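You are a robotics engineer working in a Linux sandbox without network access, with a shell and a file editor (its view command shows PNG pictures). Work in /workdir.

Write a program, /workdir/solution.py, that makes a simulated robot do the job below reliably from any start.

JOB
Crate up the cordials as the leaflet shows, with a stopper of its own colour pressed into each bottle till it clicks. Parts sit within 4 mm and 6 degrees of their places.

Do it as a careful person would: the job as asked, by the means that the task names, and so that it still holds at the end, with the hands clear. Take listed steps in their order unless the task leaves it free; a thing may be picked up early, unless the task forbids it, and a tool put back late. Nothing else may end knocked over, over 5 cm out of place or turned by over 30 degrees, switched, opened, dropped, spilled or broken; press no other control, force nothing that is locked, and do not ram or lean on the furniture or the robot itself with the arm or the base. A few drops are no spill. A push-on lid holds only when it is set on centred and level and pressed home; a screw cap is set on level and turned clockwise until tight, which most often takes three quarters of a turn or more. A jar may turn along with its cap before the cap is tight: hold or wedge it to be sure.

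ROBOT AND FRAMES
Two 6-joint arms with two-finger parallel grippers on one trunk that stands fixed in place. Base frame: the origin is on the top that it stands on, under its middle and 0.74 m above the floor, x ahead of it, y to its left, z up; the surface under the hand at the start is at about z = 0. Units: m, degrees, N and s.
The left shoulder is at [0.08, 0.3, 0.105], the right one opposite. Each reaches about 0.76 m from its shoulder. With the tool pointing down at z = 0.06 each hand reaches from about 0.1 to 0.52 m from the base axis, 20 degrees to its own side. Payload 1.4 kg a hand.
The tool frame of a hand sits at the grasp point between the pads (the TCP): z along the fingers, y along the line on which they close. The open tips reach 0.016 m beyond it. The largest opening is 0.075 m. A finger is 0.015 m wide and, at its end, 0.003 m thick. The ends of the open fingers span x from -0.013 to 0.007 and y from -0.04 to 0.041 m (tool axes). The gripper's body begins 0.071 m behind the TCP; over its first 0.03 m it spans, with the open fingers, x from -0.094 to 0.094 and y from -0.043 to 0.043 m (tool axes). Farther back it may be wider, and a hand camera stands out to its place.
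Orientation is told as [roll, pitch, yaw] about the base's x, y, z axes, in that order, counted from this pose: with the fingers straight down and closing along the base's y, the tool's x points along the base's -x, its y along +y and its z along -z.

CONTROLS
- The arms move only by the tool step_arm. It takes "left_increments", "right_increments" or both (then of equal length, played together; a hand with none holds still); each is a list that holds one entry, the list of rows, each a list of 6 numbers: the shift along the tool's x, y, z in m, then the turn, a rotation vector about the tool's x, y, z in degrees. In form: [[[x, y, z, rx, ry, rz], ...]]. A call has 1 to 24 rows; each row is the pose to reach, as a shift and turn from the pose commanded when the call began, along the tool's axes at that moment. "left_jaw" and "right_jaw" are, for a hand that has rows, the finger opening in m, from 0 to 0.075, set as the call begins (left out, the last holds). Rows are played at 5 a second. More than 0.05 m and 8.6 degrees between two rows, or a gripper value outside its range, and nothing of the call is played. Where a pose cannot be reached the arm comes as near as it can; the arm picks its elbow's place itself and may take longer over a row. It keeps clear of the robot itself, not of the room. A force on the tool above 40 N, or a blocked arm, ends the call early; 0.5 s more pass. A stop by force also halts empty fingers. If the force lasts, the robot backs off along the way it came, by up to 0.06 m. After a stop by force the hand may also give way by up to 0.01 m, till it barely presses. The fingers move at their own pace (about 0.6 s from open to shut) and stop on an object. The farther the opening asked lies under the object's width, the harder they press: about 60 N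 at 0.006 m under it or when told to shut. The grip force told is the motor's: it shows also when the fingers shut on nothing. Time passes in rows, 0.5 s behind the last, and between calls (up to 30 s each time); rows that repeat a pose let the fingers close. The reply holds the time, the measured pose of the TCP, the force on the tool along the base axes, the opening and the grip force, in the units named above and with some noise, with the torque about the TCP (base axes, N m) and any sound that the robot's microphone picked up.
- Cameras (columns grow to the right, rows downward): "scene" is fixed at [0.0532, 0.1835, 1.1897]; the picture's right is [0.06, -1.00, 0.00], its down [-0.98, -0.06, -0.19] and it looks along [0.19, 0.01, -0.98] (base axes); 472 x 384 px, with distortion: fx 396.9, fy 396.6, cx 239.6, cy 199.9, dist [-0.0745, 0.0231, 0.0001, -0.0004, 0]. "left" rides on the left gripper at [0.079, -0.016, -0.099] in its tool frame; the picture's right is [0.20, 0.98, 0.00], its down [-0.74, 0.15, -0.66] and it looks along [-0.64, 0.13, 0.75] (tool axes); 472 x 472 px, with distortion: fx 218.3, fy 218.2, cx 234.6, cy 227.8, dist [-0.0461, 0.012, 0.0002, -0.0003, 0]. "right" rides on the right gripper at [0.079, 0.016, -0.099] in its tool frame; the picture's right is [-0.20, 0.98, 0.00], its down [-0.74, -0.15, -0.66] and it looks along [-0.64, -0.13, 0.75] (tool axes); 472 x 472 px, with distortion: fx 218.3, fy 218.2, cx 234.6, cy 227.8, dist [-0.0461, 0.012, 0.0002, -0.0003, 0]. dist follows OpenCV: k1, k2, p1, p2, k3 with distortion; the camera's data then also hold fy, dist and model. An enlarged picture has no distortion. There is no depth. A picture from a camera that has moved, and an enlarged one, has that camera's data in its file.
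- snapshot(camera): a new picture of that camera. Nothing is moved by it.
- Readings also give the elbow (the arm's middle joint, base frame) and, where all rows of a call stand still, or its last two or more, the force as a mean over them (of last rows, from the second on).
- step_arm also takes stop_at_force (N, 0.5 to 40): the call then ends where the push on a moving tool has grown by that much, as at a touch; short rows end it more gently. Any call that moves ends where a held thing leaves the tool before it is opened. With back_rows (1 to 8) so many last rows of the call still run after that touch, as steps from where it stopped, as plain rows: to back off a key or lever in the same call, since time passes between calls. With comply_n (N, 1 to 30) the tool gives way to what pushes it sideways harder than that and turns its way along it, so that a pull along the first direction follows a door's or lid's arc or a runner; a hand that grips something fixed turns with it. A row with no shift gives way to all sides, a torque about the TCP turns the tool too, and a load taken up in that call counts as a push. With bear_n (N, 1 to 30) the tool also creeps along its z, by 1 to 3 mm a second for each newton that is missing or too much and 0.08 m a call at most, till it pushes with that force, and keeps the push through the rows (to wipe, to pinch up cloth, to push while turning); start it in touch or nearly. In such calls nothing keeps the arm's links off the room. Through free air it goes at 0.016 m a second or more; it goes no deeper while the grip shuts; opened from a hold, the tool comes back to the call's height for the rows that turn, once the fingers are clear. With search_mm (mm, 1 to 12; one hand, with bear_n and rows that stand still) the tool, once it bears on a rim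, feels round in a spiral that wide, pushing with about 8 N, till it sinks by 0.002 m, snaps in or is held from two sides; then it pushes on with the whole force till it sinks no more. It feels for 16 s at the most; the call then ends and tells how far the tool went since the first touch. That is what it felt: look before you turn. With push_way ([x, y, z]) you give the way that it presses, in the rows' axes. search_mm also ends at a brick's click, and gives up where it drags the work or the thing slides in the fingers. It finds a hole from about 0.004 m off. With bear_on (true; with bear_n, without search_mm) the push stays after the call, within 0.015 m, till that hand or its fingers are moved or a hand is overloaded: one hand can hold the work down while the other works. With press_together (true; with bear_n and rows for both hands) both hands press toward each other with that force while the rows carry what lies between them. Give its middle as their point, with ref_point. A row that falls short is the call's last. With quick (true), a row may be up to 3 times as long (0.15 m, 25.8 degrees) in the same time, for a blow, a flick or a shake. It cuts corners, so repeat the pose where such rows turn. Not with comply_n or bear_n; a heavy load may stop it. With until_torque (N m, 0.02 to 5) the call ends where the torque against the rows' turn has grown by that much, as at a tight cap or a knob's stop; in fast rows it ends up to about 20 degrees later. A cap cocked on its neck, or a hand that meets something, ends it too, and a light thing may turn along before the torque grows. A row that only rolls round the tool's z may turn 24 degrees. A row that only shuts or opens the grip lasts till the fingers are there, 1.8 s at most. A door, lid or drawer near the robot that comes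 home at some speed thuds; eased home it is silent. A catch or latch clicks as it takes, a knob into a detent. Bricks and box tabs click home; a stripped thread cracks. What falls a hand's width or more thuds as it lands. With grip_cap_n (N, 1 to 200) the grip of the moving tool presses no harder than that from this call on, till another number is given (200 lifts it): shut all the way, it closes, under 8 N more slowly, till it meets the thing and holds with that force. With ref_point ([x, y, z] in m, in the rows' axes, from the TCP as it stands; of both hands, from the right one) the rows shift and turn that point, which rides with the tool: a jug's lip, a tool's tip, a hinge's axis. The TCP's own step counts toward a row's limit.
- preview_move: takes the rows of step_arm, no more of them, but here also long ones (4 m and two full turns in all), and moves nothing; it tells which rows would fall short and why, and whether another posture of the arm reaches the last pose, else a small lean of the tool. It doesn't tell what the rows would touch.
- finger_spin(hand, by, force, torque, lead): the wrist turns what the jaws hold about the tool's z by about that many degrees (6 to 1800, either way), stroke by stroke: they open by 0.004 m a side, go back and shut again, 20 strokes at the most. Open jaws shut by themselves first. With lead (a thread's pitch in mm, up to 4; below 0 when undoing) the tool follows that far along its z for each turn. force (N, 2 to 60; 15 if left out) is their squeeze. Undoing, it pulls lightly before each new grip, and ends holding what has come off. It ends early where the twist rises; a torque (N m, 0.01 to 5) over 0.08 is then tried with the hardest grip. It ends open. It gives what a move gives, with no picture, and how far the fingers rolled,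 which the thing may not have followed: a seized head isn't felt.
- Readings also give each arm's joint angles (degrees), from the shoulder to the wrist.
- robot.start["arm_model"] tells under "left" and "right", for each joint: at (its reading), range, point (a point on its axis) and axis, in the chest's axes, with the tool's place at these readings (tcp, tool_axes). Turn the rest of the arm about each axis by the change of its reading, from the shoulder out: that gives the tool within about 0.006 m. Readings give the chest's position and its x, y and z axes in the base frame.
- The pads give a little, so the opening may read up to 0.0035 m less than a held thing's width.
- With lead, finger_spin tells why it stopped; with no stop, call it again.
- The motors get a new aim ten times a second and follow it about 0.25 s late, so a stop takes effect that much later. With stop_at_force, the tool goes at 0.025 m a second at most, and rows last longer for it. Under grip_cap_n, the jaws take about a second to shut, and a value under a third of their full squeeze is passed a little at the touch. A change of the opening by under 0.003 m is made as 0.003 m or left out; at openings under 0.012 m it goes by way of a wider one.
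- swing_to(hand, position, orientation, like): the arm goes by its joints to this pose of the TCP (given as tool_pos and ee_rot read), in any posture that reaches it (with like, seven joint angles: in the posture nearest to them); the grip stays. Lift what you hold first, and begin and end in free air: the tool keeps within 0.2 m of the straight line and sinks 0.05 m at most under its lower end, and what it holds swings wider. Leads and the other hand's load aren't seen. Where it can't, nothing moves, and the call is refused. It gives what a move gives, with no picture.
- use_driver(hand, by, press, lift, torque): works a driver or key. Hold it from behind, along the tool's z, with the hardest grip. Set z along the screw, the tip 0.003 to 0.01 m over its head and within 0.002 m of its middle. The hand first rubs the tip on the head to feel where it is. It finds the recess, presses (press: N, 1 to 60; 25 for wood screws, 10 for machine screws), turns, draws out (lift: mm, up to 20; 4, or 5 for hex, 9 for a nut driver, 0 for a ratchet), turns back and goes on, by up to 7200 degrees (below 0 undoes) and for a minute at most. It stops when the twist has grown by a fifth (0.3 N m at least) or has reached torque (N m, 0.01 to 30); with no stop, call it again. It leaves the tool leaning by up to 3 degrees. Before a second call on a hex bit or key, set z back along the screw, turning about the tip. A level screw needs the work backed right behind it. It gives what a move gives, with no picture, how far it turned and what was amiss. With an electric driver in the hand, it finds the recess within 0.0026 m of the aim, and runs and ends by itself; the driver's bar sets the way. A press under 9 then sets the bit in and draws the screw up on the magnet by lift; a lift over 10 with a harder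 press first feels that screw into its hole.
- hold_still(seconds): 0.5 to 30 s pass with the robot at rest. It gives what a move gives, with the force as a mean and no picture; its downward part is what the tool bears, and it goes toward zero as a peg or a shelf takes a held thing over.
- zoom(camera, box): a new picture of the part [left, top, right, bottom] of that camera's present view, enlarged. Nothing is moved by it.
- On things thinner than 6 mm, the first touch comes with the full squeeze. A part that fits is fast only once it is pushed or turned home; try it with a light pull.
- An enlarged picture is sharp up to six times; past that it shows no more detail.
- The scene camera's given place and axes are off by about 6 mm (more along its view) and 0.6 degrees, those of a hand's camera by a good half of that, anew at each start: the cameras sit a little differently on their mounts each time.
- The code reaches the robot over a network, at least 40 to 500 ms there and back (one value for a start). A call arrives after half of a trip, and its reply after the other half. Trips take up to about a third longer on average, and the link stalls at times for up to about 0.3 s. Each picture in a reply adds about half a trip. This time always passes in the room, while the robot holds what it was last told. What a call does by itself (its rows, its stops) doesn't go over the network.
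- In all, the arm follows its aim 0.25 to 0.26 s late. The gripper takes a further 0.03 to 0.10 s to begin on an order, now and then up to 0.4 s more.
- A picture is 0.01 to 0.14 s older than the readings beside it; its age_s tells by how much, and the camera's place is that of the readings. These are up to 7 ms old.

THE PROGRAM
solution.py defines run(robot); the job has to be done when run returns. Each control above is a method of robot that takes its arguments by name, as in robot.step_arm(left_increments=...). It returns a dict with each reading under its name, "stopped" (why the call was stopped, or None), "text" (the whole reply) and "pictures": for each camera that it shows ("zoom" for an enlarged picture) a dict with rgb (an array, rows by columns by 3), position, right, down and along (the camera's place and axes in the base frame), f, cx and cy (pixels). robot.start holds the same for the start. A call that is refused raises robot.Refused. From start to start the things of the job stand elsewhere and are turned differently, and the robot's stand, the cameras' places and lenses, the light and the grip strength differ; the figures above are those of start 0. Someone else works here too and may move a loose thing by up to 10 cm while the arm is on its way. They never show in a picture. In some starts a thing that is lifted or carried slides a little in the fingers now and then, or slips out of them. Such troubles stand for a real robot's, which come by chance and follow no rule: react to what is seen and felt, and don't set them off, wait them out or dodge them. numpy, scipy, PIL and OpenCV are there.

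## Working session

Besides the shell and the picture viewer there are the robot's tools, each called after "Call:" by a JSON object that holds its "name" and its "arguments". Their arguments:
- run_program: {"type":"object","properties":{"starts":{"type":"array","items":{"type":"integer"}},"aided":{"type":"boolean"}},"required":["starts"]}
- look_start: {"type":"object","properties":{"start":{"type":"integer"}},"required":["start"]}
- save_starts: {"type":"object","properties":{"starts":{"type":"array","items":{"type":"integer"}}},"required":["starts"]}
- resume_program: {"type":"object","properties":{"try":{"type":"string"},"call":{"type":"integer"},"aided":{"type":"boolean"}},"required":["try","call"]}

Start 0 reads:
time_s: 0.0
left_tool_pos: [0.3969, 0.2957, 0.1213]
left_ee_rot: [-0.4, 0.4, 0.1]
left_ft_force: [0.4, 0.0, -0.4]
left_wrist_torque: [0.0, -0.02, -0.02]
left_grip_width: 0.0752
left_grasp_force: 0.0
left_joint angles: [0.5, 24.8, 0.0, 75.2, 80.4, 89.6, 0.5]
left_elbow: [0.191, 0.2989, 0.3451]
right_tool_pos: [0.3977, -0.2957, 0.1245]
right_ee_rot: [0.4, 0.8, -0.2]
right_ft_force: [0.1, 1.0, -0.3]
right_wrist_torque: [0.0, -0.02, 0.0]
right_grip_width: 0.0752
right_grasp_force: 0.0
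right_joint angles: [0.5, 25.4, 0.0, 73.6, 81.7, 89.6, 0.6]
right_elbow: [0.193, -0.2991, 0.343]
chest position: [-0.0001, -0.0, 0.1051]
chest axes: [[1.0, 0.0, 0.0], [0.0, 1.0, 0.0], [0.0, 0.0, 1.0]]
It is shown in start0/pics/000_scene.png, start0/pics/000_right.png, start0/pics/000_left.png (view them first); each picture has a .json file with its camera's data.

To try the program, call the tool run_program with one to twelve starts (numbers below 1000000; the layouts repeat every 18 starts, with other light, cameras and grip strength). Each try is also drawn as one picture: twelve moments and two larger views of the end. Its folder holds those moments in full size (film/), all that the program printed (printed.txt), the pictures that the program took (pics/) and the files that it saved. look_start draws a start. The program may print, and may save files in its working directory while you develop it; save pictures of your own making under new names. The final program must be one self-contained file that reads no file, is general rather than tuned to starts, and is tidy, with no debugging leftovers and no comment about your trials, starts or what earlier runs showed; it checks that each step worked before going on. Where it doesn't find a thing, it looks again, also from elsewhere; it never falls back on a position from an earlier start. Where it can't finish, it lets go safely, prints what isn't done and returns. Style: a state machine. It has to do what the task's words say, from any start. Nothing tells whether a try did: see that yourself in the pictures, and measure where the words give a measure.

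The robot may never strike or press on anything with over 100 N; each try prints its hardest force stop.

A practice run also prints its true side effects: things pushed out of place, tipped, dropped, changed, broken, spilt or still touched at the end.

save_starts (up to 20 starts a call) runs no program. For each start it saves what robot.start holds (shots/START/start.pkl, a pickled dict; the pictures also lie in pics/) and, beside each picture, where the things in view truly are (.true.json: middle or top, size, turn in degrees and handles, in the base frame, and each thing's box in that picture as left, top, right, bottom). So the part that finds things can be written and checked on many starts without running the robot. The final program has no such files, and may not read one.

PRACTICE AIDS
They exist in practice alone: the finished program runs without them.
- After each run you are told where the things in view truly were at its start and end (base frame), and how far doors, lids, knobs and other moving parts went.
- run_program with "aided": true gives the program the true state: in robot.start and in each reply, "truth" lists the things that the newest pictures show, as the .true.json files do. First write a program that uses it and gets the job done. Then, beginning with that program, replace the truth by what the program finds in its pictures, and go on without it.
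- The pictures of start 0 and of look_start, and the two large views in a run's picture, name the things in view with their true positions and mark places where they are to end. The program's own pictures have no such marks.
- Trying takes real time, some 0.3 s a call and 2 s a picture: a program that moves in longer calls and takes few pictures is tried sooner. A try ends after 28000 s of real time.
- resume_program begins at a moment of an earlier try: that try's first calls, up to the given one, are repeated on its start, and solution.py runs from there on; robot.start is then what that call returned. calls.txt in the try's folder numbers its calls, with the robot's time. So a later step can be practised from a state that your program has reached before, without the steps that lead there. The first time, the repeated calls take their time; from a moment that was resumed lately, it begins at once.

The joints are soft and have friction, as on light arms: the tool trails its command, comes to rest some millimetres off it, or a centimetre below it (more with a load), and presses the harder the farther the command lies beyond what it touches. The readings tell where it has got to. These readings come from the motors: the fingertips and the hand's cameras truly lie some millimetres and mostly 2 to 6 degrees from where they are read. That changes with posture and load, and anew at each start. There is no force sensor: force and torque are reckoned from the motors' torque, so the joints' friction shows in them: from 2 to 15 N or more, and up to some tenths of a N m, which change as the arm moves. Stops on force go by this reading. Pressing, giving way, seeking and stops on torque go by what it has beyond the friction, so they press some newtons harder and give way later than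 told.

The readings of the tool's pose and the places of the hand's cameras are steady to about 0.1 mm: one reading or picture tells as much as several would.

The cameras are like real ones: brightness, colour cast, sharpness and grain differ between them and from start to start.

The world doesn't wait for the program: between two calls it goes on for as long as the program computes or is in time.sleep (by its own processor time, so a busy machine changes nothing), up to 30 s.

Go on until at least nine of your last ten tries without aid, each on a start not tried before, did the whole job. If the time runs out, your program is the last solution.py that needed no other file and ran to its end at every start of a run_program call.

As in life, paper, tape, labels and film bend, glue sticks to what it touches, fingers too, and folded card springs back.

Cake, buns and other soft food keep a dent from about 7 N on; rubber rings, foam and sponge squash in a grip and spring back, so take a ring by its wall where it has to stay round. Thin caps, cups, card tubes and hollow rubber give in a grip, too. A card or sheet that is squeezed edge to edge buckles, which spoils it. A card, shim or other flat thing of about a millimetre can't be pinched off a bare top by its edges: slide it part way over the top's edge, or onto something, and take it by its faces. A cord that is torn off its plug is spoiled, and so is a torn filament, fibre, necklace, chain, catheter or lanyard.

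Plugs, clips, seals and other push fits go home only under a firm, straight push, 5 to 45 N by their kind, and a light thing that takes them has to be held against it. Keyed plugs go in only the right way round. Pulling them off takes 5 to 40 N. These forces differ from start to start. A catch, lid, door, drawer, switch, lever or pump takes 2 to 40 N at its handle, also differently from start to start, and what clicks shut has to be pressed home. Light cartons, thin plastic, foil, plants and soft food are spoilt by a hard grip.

```bash
cd /workdir; ls -laR . | head -50; cat start0/pics/*.json; nproc; free -g; python3 -V; pip list 2>/dev/null | head -50
```

```text
.:
total 16
drwxr-xr-x  4 agent agent 4096 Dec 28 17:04 .
drwxr-xr-x 22 root  root  4096 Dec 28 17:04 ..
drwxr-xr-x  2 agent agent 4096 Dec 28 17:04 pics
drwxr-xr-x  3 agent agent 4096 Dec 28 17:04 start0

./pics:
total 8
drwxr-xr-x 2 agent agent 4096 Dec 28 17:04 .
drwxr-xr-x 4 agent agent 4096 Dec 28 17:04 ..

./start0:
total 12
drwxr-xr-x 3 agent agent 4096 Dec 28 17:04 .
drwxr-xr-x 4 agent agent 4096 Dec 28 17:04 ..
drwxr-xr-x 2 agent agent 4096 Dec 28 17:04 pics

./start0/pics:
total 936
drwxr-xr-x 2 agent agent   4096 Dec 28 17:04 .
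drwxr-xr-x 3 agent agent   4096 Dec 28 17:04 ..
-rw-r--r-- 1 agent agent    275 Jan  1  1970 000_left.json
-rw-r--r-- 1 agent agent 322185 Jan  1  1970 000_left.png
-rw-r--r-- 1 agent agent    277 Jan  1  1970 000_right.json
-rw-r--r-- 1 agent agent 324639 Jan  1  1970 000_right.png
-rw-r--r-- 1 agent agent    276 Jan  1  1970 000_scene.json
-rw-r--r-- 1 agent agent 283797 Jan  1  1970 000_scene.png
{"position": [0.3186, 0.2785, 0.2209], "right": [-0.2026, 0.9793, -0.0051], "down": [0.7429, 0.1571, 0.6507], "along": [0.638, 0.128, -0.7594], "f": 218.3, "cx": 234.6, "cy": 227.8, "fy": 218.2, "dist": [-0.0461, 0.012, 0.0002, -0.0003, 0], "model": "radial", "age_s": 0.047}{"position": [0.3211, -0.2791, 0.2247], "right": [0.2071, 0.9783, 0.0033], "down": [0.7465, -0.1603, 0.6457], "along": [0.6322, -0.1313, -0.7636], "f": 218.3, "cx": 234.6, "cy": 227.8, "fy": 218.2, "dist": [-0.0461, 0.012, 0.0002, -0.0003, 0], "model": "radial", "age_s": 0.04}{"position": [0.0532, 0.1835, 1.1897], "right": [0.0636, -0.998, 0.0], "down": [-0.9798, -0.0624, -0.1902], "along": [0.1898, 0.0121, -0.9818], "f": 396.9, "cx": 239.6, "cy": 199.9, "fy": 396.6, "dist": [-0.0745, 0.0231, 0.0001, -0.0004, 0], "model": "radial", "age_s": 0.059}2
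               total        used        free      shared  buff/cache   available
Mem:               3           0           3           0           0           3
Swap:              0           0           0
Python 3.13.15
```

View /workdir/start0/pics/000_scene.png

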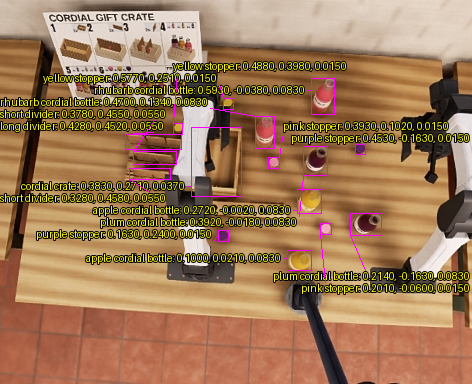

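View /workdir/start0/pics/000_right.png

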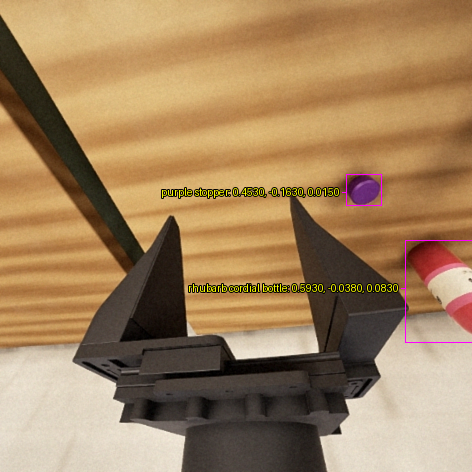

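View /workdir/start0/pics/000_left.png

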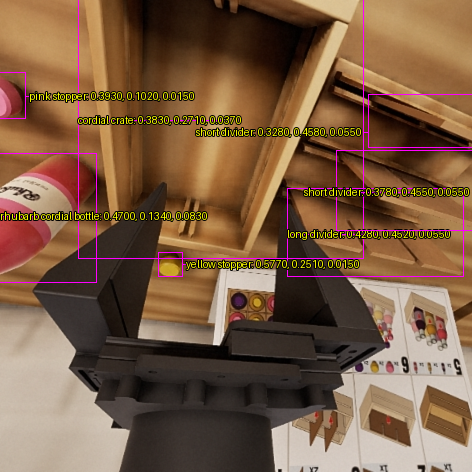

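Call:
{"name": "save_starts", "arguments": {"starts": [0,1,2,3,4,5,6,7,8,9,10,11,12,13,14,15,16,17]}}

```text
shots/0: start.pkl, pics/000_scene.true.json, pics/000_right.true.json, pics/000_left.true.json
shots/1: start.pkl, pics/000_scene.true.json, pics/000_right.true.json, pics/000_left.true.json
shots/2: start.pkl, pics/000_scene.true.json, pics/000_right.true.json, pics/000_left.true.json
shots/3: start.pkl, pics/000_scene.true.json, pics/000_right.true.json, pics/000_left.true.json
shots/4: start.pkl, pics/000_scene.true.json, pics/000_right.true.json, pics/000_left.true.json
shots/5: start.pkl, pics/000_scene.true.json, pics/000_right.true.json, pics/000_left.true.json
shots/6: start.pkl, pics/000_scene.true.json, pics/000_right.true.json, pics/000_left.true.json
shots/7: start.pkl, pics/000_scene.true.json, pics/000_right.true.json, pics/000_left.true.json
shots/8: start.pkl, pics/000_scene.true.json, pics/000_right.true.json, pics/000_left.true.json
shots/9: start.pkl, pics/000_scene.true.json, pics/000_right.true.json, pics/000_left.true.json
shots/10: start.pkl, pics/000_scene.true.json, pics/000_right.true.json, pics/000_left.true.json
shots/11: start.pkl, pics/000_scene.true.json, pics/000_right.true.json, pics/000_left.true.json
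shots/12: start.pkl, pics/000_scene.true.json, pics/000_right.true.json, pics/000_left.true.json
shots/13: start.pkl, pics/000_scene.true.json, pics/000_right.true.json, pics/000_left.true.json
shots/14: start.pkl, pics/000_scene.true.json, pics/000_right.true.json, pics/000_left.true.json
shots/15: start.pkl, pics/000_scene.true.json, pics/000_right.true.json, pics/000_left.true.json
shots/16: start.pkl, pics/000_scene.true.json, pics/000_right.true.json, pics/000_left.true.json
shots/17: start.pkl, pics/000_scene.true.json, pics/000_right.true.json, pics/000_left.true.json
```

```bash
cd /workdir; cat > solution.py <<'E'
import numpy as np
from PIL import Image
def run(robot):
    for k,v in robot.start.items():
        if k!='pictures': print(k, v)
    print([m for m in dir(robot) if not m.startswith('__')])
    for i,b in enumerate([[30,0,210,130],[35,5,120,70],[115,5,200,70],[35,55,120,120],[115,55,200,120],[115,110,255,215]]):
        r=robot.zoom(camera='scene',box=b)
        print(r['text'])
        p=r['pictures']['zoom']
        print({k:v for k,v in p.items() if k!='rgb'}, p['rgb'].shape)
E
```

```text
(no output)
```

Call:
{"name": "run_program", "arguments": {"starts": [0], "aided": true}}

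```text
start 0: the program ran to its end; ended at 1 s after 6 calls; force stops 0; side effects: none; picture: runs/002_start0/film.png
truly, at the start (base frame, m): cordial crate middle [0.383, 0.271, 0.037], turned 179.0 degrees; long divider middle [0.428, 0.452, 0.055], turned -93.0 degrees; short divider middle [0.328, 0.458, 0.055], turned -93.0 degrees; short divider middle [0.378, 0.455, 0.055], turned -93.0 degrees; plum cordial bottle middle [0.214, -0.163, 0.083], turned -20.0 degrees; apple cordial bottle middle [0.1, 0.021, 0.083], turned -135.0 degrees; rhubarb cordial bottle middle [0.593, -0.038, 0.083], turned 143.0 degrees; rhubarb cordial bottle middle [0.47, 0.134, 0.083], turned 7.0 degrees; apple cordial bottle middle [0.272, -0.002, 0.083], turned -7.0 degrees; plum cordial bottle middle [0.392, -0.018, 0.083], turned -65.0 degrees; purple stopper middle [0.453, -0.163, 0.015], turned 54.0 degrees; yellow stopper middle [0.577, 0.251, 0.015], turned 136.0 degrees; pink stopper middle [0.201, -0.06, 0.015], turned 162.0 degrees; pink stopper middle [0.393, 0.102, 0.015], turned 147.0 degrees; yellow stopper middle [0.488, 0.398, 0.015], turned 92.0 degrees; purple stopper middle [0.163, 0.24, 0.015], turned -171.0 degrees
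truly, at the end (base frame, m): cordial crate middle [0.383, 0.271, 0.037], turned 179.0 degrees; long divider middle [0.428, 0.452, 0.055], turned -93.0 degrees; short divider middle [0.328, 0.458, 0.055], turned -93.0 degrees; short divider middle [0.378, 0.455, 0.055], turned -93.0 degrees; plum cordial bottle middle [0.214, -0.163, 0.083], turned -20.0 degrees; apple cordial bottle middle [0.1, 0.021, 0.083], turned -135.0 degrees; rhubarb cordial bottle middle [0.593, -0.038, 0.083], turned 143.0 degrees; rhubarb cordial bottle middle [0.47, 0.134, 0.083], turned 7.0 degrees; apple cordial bottle middle [0.272, -0.002, 0.083], turned -7.0 degrees; plum cordial bottle middle [0.392, -0.018, 0.083], turned -65.0 degrees; purple stopper middle [0.453, -0.163, 0.015], turned 54.0 degrees; yellow stopper middle [0.577, 0.251, 0.015], turned 136.0 degrees; pink stopper middle [0.201, -0.06, 0.015], turned 162.0 degrees; pink stopper middle [0.393, 0.102, 0.015], turned 147.0 degrees; yellow stopper middle [0.488, 0.398, 0.015], turned 92.0 degrees; purple stopper middle [0.163, 0.24, 0.015], turned -171.0 degrees
3, 0.0, 73.61, 81.7, 89.64, 0.64], 'range': [[-148.0, 173.0], [-88.0, 118.0], [0.0, 0.0], [2.0, 175.0], [-88.0, 88.0], [2.0, 178.0], [-118.0, 118.0]], 'point': [[0.06, -0.3, -0.0409], [0.08, -0.2998, 0.0], [0.08, -0.2998, 0.0], [0.1934, -0.2989, 0.2384], [0.4448, -0.2968, 0.2592], [0.4833, -0.2965, 0.1847], [0.4433, -0.2966, 0.1499]], 'axis': [[0.0, 0.0, 1.0], [-0.0083, 1.0, 0.0], [0.0, 0.0, 0.0], [-0.0083, 1.0, 0.0], [-0.0083, 1.0, 0.0], [-0.9999, -0.0083, 0.013], [-0.0131, 0.0062, -0.9999]], 'slides': [False, False, False, False, False, False, False], 'tcp': [0.3976, -0.2957, 0.0195], 'tool_axes': [[-0.9999, 0.0028, 0.0131], [0.0029, 1.0, 0.0061], [-0.0131,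 0.0062, -0.9999]]}}
['Refused', '_answer', '_n', 'start']
2.52 times; it has an f, cx and cy of its own
{'position': array([0.0532, 0.1835, 1.1897]), 'right': array([ 0.0636, -0.998 ,  0.    ]), 'down': array([-0.9798, -0.0624, -0.1902]), 'along': array([ 0.1898,  0.0121, -0.9818]), 'f': 1000.1, 'cx': 546.7, 'cy': 528.0, 'age_s': 0.072} (383, 472, 3)
5.23 times; it has an f, cx and cy of its own
{'position': array([0.0532, 0.1835, 1.1897]), 'right': array([ 0.0636, -0.998 ,  0.    ]), 'down': array([-0.9798, -0.0624, -0.1902]), 'along': array([ 0.1898,  0.0121, -0.9818]), 'f': 2074.7, 'cx': 1105.9, 'cy': 1063.3, 'age_s': 0.049} (383, 472, 3)
5.39 times; it has an f, cx and cy of its own
{'position': array([0.0532, 0.1835, 1.1897]), 'right': array([ 0.0636, -0.998 ,  0.    ]), 'down': array([-0.9798, -0.0624, -0.1902]), 'along': array([ 0.1898,  0.0121, -0.9818]), 'f': 2138.8, 'cx': 686.9, 'cy': 1082.8, 'age_s': 0.092} (383, 472, 3)
5.27 times; it has an f, cx and cy of its own
{'position': array([0.0532, 0.1835, 1.1897]), 'right': array([ 0.0636, -0.998 ,  0.    ]), 'down': array([-0.9798, -0.0624, -0.1902]), 'along': array([ 0.1898,  0.0121, -0.9818]), 'f': 2092.9, 'cx': 1108.3, 'cy': 797.0, 'age_s': 0.058} (383, 472, 3)
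5.43 times; it has an f, cx and cy of its own
{'position': array([0.0532, 0.1835, 1.1897]), 'right': array([ 0.0636, -0.998 ,  0.    ]), 'down': array([-0.9798, -0.0624, -0.1902]), 'along': array([ 0.1898,  0.0121, -0.9818]), 'f': 2156.0, 'cx': 687.7, 'cy': 809.6, 'age_s': 0.035} (383, 472, 3)
3.34 times; it has an f, cx and cy of its own
{'position': array([0.0532, 0.1835, 1.1897]), 'right': array([ 0.0636, -0.998 ,  0.    ]), 'down': array([-0.9798, -0.0624, -0.1902]), 'along': array([ 0.1898,  0.0121, -0.9818]), 'f': 1325.0, 'cx': 420.3, 'cy': 317.6, 'age_s': 0.088} (383, 472, 3)
```

```bash
cd /workdir; ls -R runs | head -60; cat runs/002_start0/printed.txt | cut -c1-6000; cat shots/0/pics/000_scene.true.json
```

```text
runs:
002_start0

runs/002_start0:
calls.txt
film
film.png
pics
printed.txt
solution.py

runs/002_start0/film:
00_0s.png
01_0s.png
02_0s.png
03_0s.png
04_0s.png
05_0s.png
06_1s.png
07_1s.png
08_1s.png
09_1s.png
10_1s.png
11_1s.png

runs/002_start0/pics:
000_left.json
000_left.png
000_right.json
000_right.png
000_scene.json
000_scene.png
001_zoom.json
001_zoom.png
002_zoom.json
002_zoom.png
003_zoom.json
003_zoom.png
004_zoom.json
004_zoom.png
005_zoom.json
005_zoom.png
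006_zoom.json
006_zoom.png
stopped None
text time_s: 0.0
left_tool_pos: [0.3969, 0.2957, 0.1213]
left_ee_rot: [-0.4, 0.4, 0.1]
left_ft_force: [0.4, 0.0, -0.4]
left_wrist_torque: [0.0, -0.02, -0.02]
left_grip_width: 0.0752
left_grasp_force: 0.0
left_joint angles: [0.5, 24.8, 0.0, 75.2, 80.4, 89.6, 0.5]
left_elbow: [0.191, 0.2989, 0.3451]
right_tool_pos: [0.3977, -0.2957, 0.1245]
right_ee_rot: [0.4, 0.8, -0.2]
right_ft_force: [0.1, 1.0, -0.3]
right_wrist_torque: [0.0, -0.02, 0.0]
right_grip_width: 0.0752
right_grasp_force: 0.0
right_joint angles: [0.5, 25.4, 0.0, 73.6, 81.7, 89.6, 0.6]
right_elbow: [0.193, -0.2991, 0.343]
chest position: [-0.0001, -0.0, 0.1051]
chest axes: [[1.0, 0.0, 0.0], [0.0, 1.0, 0.0], [0.0, 0.0, 1.0]]
time_s 0.0
left_tool_pos [0.3969, 0.2957, 0.1213]
left_ee_rot [-0.4, 0.4, 0.1]
left_ft_force [0.4, 0.0, -0.4]
left_wrist_torque [0.0, -0.02, -0.02]
left_grip_width 0.0752
left_grasp_force 0.0
left_joint angles [0.5, 24.8, 0.0, 75.2, 80.4, 89.6, 0.5]
left_elbow [0.191, 0.2989, 0.3451]
right_tool_pos [0.3977, -0.2957, 0.1245]
right_ee_rot [0.4, 0.8, -0.2]
right_ft_force [0.1, 1.0, -0.3]
right_wrist_torque [0.0, -0.02, 0.0]
right_grip_width 0.0752
right_grasp_force 0.0
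right_joint angles [0.5, 25.4, 0.0, 73.6, 81.7, 89.6, 0.6]
right_elbow [0.193, -0.2991, 0.343]
chest position [-0.0001, -0.0, 0.1051]
chest axes [[1.0, 0.0, 0.0], [0.0, 1.0, 0.0], [0.0, 0.0, 1.0]]
truth [{'name': 'cordial crate', 'centre': [0.383, 0.271, 0.037], 'size': [0.193, 0.13, 0.074], 'yaw': 179.0, 'tilt': 0, 'foot_top_z': [0.0, 0.074]}, {'name': 'long divider', 'centre': [0.428, 0.452, 0.055], 'size': [0.171, 0.004, 0.086], 'yaw': -93.0, 'tilt': 0, 'foot_top_z': [0.012, 0.098]}, {'name': 'short divider', 'centre': [0.328, 0.458, 0.055], 'size': [0.112, 0.004, 0.086], 'yaw': -93.0, 'tilt': 0, 'foot_top_z': [0.012, 0.098]}, {'name': 'short divider', 'centre': [0.378, 0.455, 0.055], 'size': [0.112, 0.004, 0.086], 'yaw': -93.0, 'tilt': 0, 'foot_top_z': [0.012, 0.098]}, {'name': 'plum cordial bottle', 'centre': [0.214, -0.163, 0.083], 'size': [0.052, 0.052, 0.165], 'yaw': -20.0, 'tilt': 0, 'foot_top_z': [0.0, 0.165]}, {'name': 'apple cordial bottle', 'centre': [0.1, 0.021, 0.083], 'size': [0.052, 0.052, 0.165], 'yaw': -135.0, 'tilt': 0, 'foot_top_z': [0.0, 0.165]}, {'name': 'rhubarb cordial bottle', 'centre': [0.593, -0.038, 0.083], 'size': [0.052, 0.052, 0.165], 'yaw': 143.0, 'tilt': 0, 'foot_top_z': [0.0, 0.165]}, {'name': 'rhubarb cordial bottle', 'centre': [0.47, 0.134, 0.083], 'size': [0.052, 0.052, 0.165], 'yaw': 7.0, 'tilt': 0, 'foot_top_z': [0.0, 0.165]}, {'name': 'apple cordial bottle', 'centre': [0.272, -0.002, 0.083], 'size': [0.052, 0.052, 0.165], 'yaw': -7.0, 'tilt': 0, 'foot_top_z': [0.0, 0.165]}, {'name': 'plum cordial bottle', 'centre': [0.392, -0.018, 0.083], 'size': [0.052, 0.052, 0.165], 'yaw': -65.0, 'tilt': 0, 'foot_top_z': [0.0, 0.165]}, {'name': 'purple stopper', 'centre': [0.453, -0.163, 0.015], 'size': [0.03, 0.03, 0.029], 'yaw': 54.0, 'tilt':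 0, 'foot_top_z': [0.0, 0.029]}, {'name': 'yellow stopper', 'centre': [0.577, 0.251, 0.015], 'size': [0.03, 0.03, 0.029], 'yaw': 136.0, 'tilt': 0, 'foot_top_z': [0.0, 0.029]}, {'name': 'pink stopper', 'centre': [0.201, -0.06, 0.015], 'size': [0.03, 0.03, 0.029], 'yaw': 162.0, 'tilt': 0, 'foot_top_z': [0.0, 0.029]}, {'name': 'pink stopper', 'centre': [0.393, 0.102, 0.015], 'size': [0.03, 0.03, 0.029], 'yaw': 147.0, 'tilt': 0, 'foot_top_z': [0.0, 0.029]}, {'name': 'yellow stopper', 'centre': [0.488, 0.398, 0.015], 'size': [0.03, 0.03, 0.029], 'yaw': 92.0, 'tilt': 0, 'foot_top_z': [0.0, 0.029]}, {'name': 'purple stopper', 'centre': [0.163, 0.24, 0.015], 'size': [0.03, 0.03, 0.029], 'yaw': -171.0, 'tilt': 0, 'foot_top_z': [0.0, 0.029]}]
arm_model {'left': {'at': [0.49, 24.81, 0.0, 75.15, 80.4, 89.6, 0.54], 'range': [[-148.0, 173.0], [-88.0, 118.0], [0.0, 0.0], [2.0, 175.0], [-88.0, 88.0], [2.0, 178.0], [-118.0, 118.0]], 'point': [[0.06, 0.3, -0.0409], [0.08, 0.2998, 0.0], [0.08, 0.2998, 0.0], [0.1908, 0.2989, 0.2397], [0.4425, 0.2967, 0.2564], [0.4815, 0.2964, 0.1821], [0.4418, 0.2965, 0.1471]], 'axis': [[0.0, 0.0, -1.0], [0.0085, 1.0, 0.0], [0.0, 0.0, 0.0], [0.0085, 1.0, 0.0], [0.0085, 1.0, 0.0], [0.9999, -0.0085, -0.0063], [0.0063, 0.0069, 1.0]], 'slides': [False, False, False, False, False, False, False], 'tcp': [0.3969, 0.2956, 0.0164], 'tool_axes': [[-1.0, -0.0009, 0.0063], [-0.0009, 1.0, -0.0069], [-0.0063, -0.0069, -1.0]]}, 'right': {'at': [0.47, 25.43, 0.0, 73.61, 81.7, 89.64, 0.64], 'range': [[-148.0, 173.0], [-88.0, 118.0], [0.0, 0.0], [2.0, 175.0], [-88.0, 88.0], [2.0, 178.0], [-118.0, 118.0]], 'point': [[0.06, -0.3, -0.0409], [0.08, -0.2998, 0.0], [0.08, -0.2998, 0.0], [0.1934, -0.2989, 0.2384], [0.4448, -0.2968, 0.2592], [0.4833, -0.2965, 0.1847], [0.4433, -0.2966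, 0.1499]], 'axis': [[0.0, 0.0, 1.0], [-0.0083, 1.0, 0.0], [0.0, 0.0, 0.0], [-0.0083, 1.0, 0.0], [-0.0083, 1.0, 0.0], [-0.9999, -0.0083, 0.013], [-0.0131, 0.0062, -0.9999]], 'slides': [False, False, False, False, False, False, False], 'tcp': [0.3976, -0.2957, 0.0195], 'tool_axes': [[-0.9999, 0.0028, 0.0131], [0.0029, 1.0, 0.0061], [-0.0131, 0.0062, -0.9999]]}}
['Refused', '_answer', '_n', 'start']
2.52 times; it has an f, cx and cy of its own
{'position': array([0.0532, 0.1835, 1.1897]), 'right': array([ 0.0636, -0.998 ,  0.    ]), 'down': array([-0.9798, -0.0624, -0.1902]), 'along': array([ 0.1898,  0.0121, -0.9818]), 'f': 1000.1, 'cx': 546.7, 'cy': 528.0, 'age_s': 0.072} (383, 472, 3)
5.23 times; it has an f, cx and cy of its own
{'position': array([0.0532, 0.1835, 1.1897]), 'right': array([ 0.0636, -0.998 ,  0.    ]), 'down': array([-0.9798, -0.0624, -0.1902]), 'along': array([ 0.1898,  0.0121, -0.9818]), 'f': 2074.7, 'cx': 1105.9, 'cy': 1063.3, 'age_s': 0.049} (383, 472, 3)
5.39 times; it has an f, cx and cy of its own
{'position': array([0.0532, 0.1835, 1.1897]), 'right': array([ 0.0636, -0.998 ,  0.    ]), 'down': array([-0.9798, -0.0624, -0.1902]), 'along': array([ 0.1898,  0.0121, -0.9818]), 'f': 2138.8, 'cx': 686.9, 'cy': 1082.8, 'age_s': 0.092} (383, 472, 3)
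5.27 times; it has an f, cx and cy of its own
{'position': array([0.0532, 0.1835, 1.1897]), 'right': array([ 0.0636, -0.998 ,  0.    ]), 'down': array([-0.9798, -0.0624, -0.1902]), 'along': array([ 0.1898,  0.0121, -0.9818]), 'f': 2092.9, 'cx': 1108.3, 'cy': 797.0, 'age_s': 0.058} (383, 472, 3)
5.43 times; it has an f, cx and cy of its own
{'position': array([0.0532, 0.1835, 1.1897]), 'right': array([ 0.0636, -0.998 ,  0.    ]), 'down': array([-0.9798, -0.0624, -0.1902]), 'along': array([ 0.1898,  0.0121, -0.9818]), 'f': 2156.0, 'cx': 687.7, 'cy': 809.6, 'age_s': 0.035} (383, 472, 3)
3.34 times; it has an f, cx and cy of its own
{'position': array([0.0532, 0.1835, 1.1897]), 'right': array([ 0.0636, -0.998 ,  0.    ]), 'down': array([-0.9798, -0.0624, -0.1902]), 'along': array([ 0.1898,  0.0121, -0.9818]), 'f': 1325.0, 'cx': 420.3, 'cy': 317.6, 'age_s': 0.088} (383, 472, 3)
{"time_s": 0.0, "things": [{"name": "cordial crate", "centre": [0.383, 0.271, 0.037], "size": [0.193, 0.13, 0.074], "yaw": 179.0, "tilt": 0, "foot_top_z": [0.0, 0.074], "box": [191, 127, 241, 196]}, {"name": "long divider", "centre": [0.428, 0.452, 0.055], "size": [0.171, 0.004, 0.086], "yaw": -93.0, "tilt": 0, "foot_top_z": [0.012, 0.098], "box": [125, 134, 181, 149]}, {"name": "short divider", "centre": [0.328, 0.458, 0.055], "size": [0.112, 0.004, 0.086], "yaw": -93.0, "tilt": 0, "foot_top_z": [0.012, 0.098], "box": [129, 168, 170, 179]}, {"name": "short divider", "centre": [0.378, 0.455, 0.055], "size": [0.112, 0.004, 0.086], "yaw": -93.0, "tilt": 0, "foot_top_z": [0.012, 0.098], "box": [133, 151, 176, 164]}, {"name": "plum cordial bottle", "centre": [0.214, -0.163, 0.083], "size": [0.052, 0.052, 0.165], "yaw": -20.0, "tilt": 0, "foot_top_z": [0.0, 0.165], "box": [350, 213, 381, 235]}, {"name": "apple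 cordial bottle", "centre": [0.1, 0.021, 0.083], "size": [0.052, 0.052, 0.165], "yaw": -135.0, "tilt": 0, "foot_top_z": [0.0, 0.165], "box": [287, 250, 311, 270]}, {"name": "rhubarb cordial bottle", "centre": [0.593, -0.038, 0.083], "size": [0.052, 0.052, 0.165], "yaw": 143.0, "tilt": 0, "foot_top_z": [0.0, 0.165], "box": [311, 78, 334, 114]}, {"name": "rhubarb cordial bottle", "centre": [0.47, 0.134, 0.083], "size": [0.052, 0.052, 0.165], "yaw": 7.0, "tilt": 0, "foot_top_z": [0.0, 0.165], "box": [255, 116, 274, 148]}, {"name": "apple cordial bottle", "centre": [0.272, -0.002, 0.083], "size": [0.052, 0.052, 0.165], "yaw": -7.0, "tilt": 0, "foot_top_z": [0.0, 0.165], "box": [297, 189, 321, 213]}, {"name": "plum cordial bottle", "centre": [0.392, -0.018, 0.083], "size": [0.052, 0.052, 0.165], "yaw": -65.0, "tilt": 0, "foot_top_z": [0.0, 0.165], "box": [303, 146, 327, 175]}, {"name": "purple stopper", "centre": [0.453, -0.163, 0.015], "size": [0.03, 0.03, 0.029], "yaw": 54.0, "tilt": 0, "foot_top_z": [0.0, 0.029], "box": [355, 144, 365, 154]}, {"name": "yellow stopper", "centre": [0.577, 0.251, 0.015], "size": [0.03, 0.03, 0.029], "yaw": 136.0, "tilt": 0, "foot_top_z": [0.0, 0.029], "box": [223, 98, 233, 109]}, {"name": "pink stopper", "centre": [0.201, -0.06, 0.015], "size": [0.03, 0.03, 0.029], "yaw": 162.0, "tilt": 0, "foot_top_z": [0.0, 0.029], "box": [320, 223, 331, 234]}, {"name": "pink stopper", "centre": [0.393, 0.102, 0.015], "size": [0.03, 0.03, 0.029], "yaw": 147.0, "tilt": 0, "foot_top_z": [0.0, 0.029], "box": [268, 157, 279, 168]}, {"name": "yellow stopper", "centre": [0.488, 0.398, 0.015], "size": [0.03, 0.03, 0.029], "yaw": 92.0, "tilt": 0, "foot_top_z": [0.0, 0.029], "box": [173, 123, 182, 134]}, {"name": "purple stopper", "centre": [0.163, 0.24, 0.015], "size":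 [0.03, 0.03, 0.029], "yaw": -171.0, "tilt": 0, "foot_top_z": [0.0, 0.029], "box": [218, 230, 228, 241]}]}
```

```bash
cd /workdir; mkdir -p tmp; cat > mont.py <<'E'
import sys
from PIL import Image
def mont(files,out,cols=2,scale=1):
    ims=[Image.open(f).convert('RGB') if isinstance(f,str) else Image.fromarray(f) for f in files]
    ims=[i.resize((int(i.width*scale),int(i.height*scale)),Image.LANCZOS) for i in ims]
    w=max(i.width for i in ims);h=max(i.height for i in ims)
    rows=(len(ims)+cols-1)//cols
    M=Image.new('RGB',(w*cols,h*rows))
    for k,i in enumerate(ims): M.paste(i,((k%cols)*w,(k//cols)*h))
    M.save(out)
if __name__=='__main__':
    mont(sys.argv[4:],sys.argv[1],int(sys.argv[2]),float(sys.argv[3]))
E
python3 mont.py tmp/a.png 2 1.7 runs/002_start0/pics/00[1-6]_zoom.png
```

```text
(no output)
```

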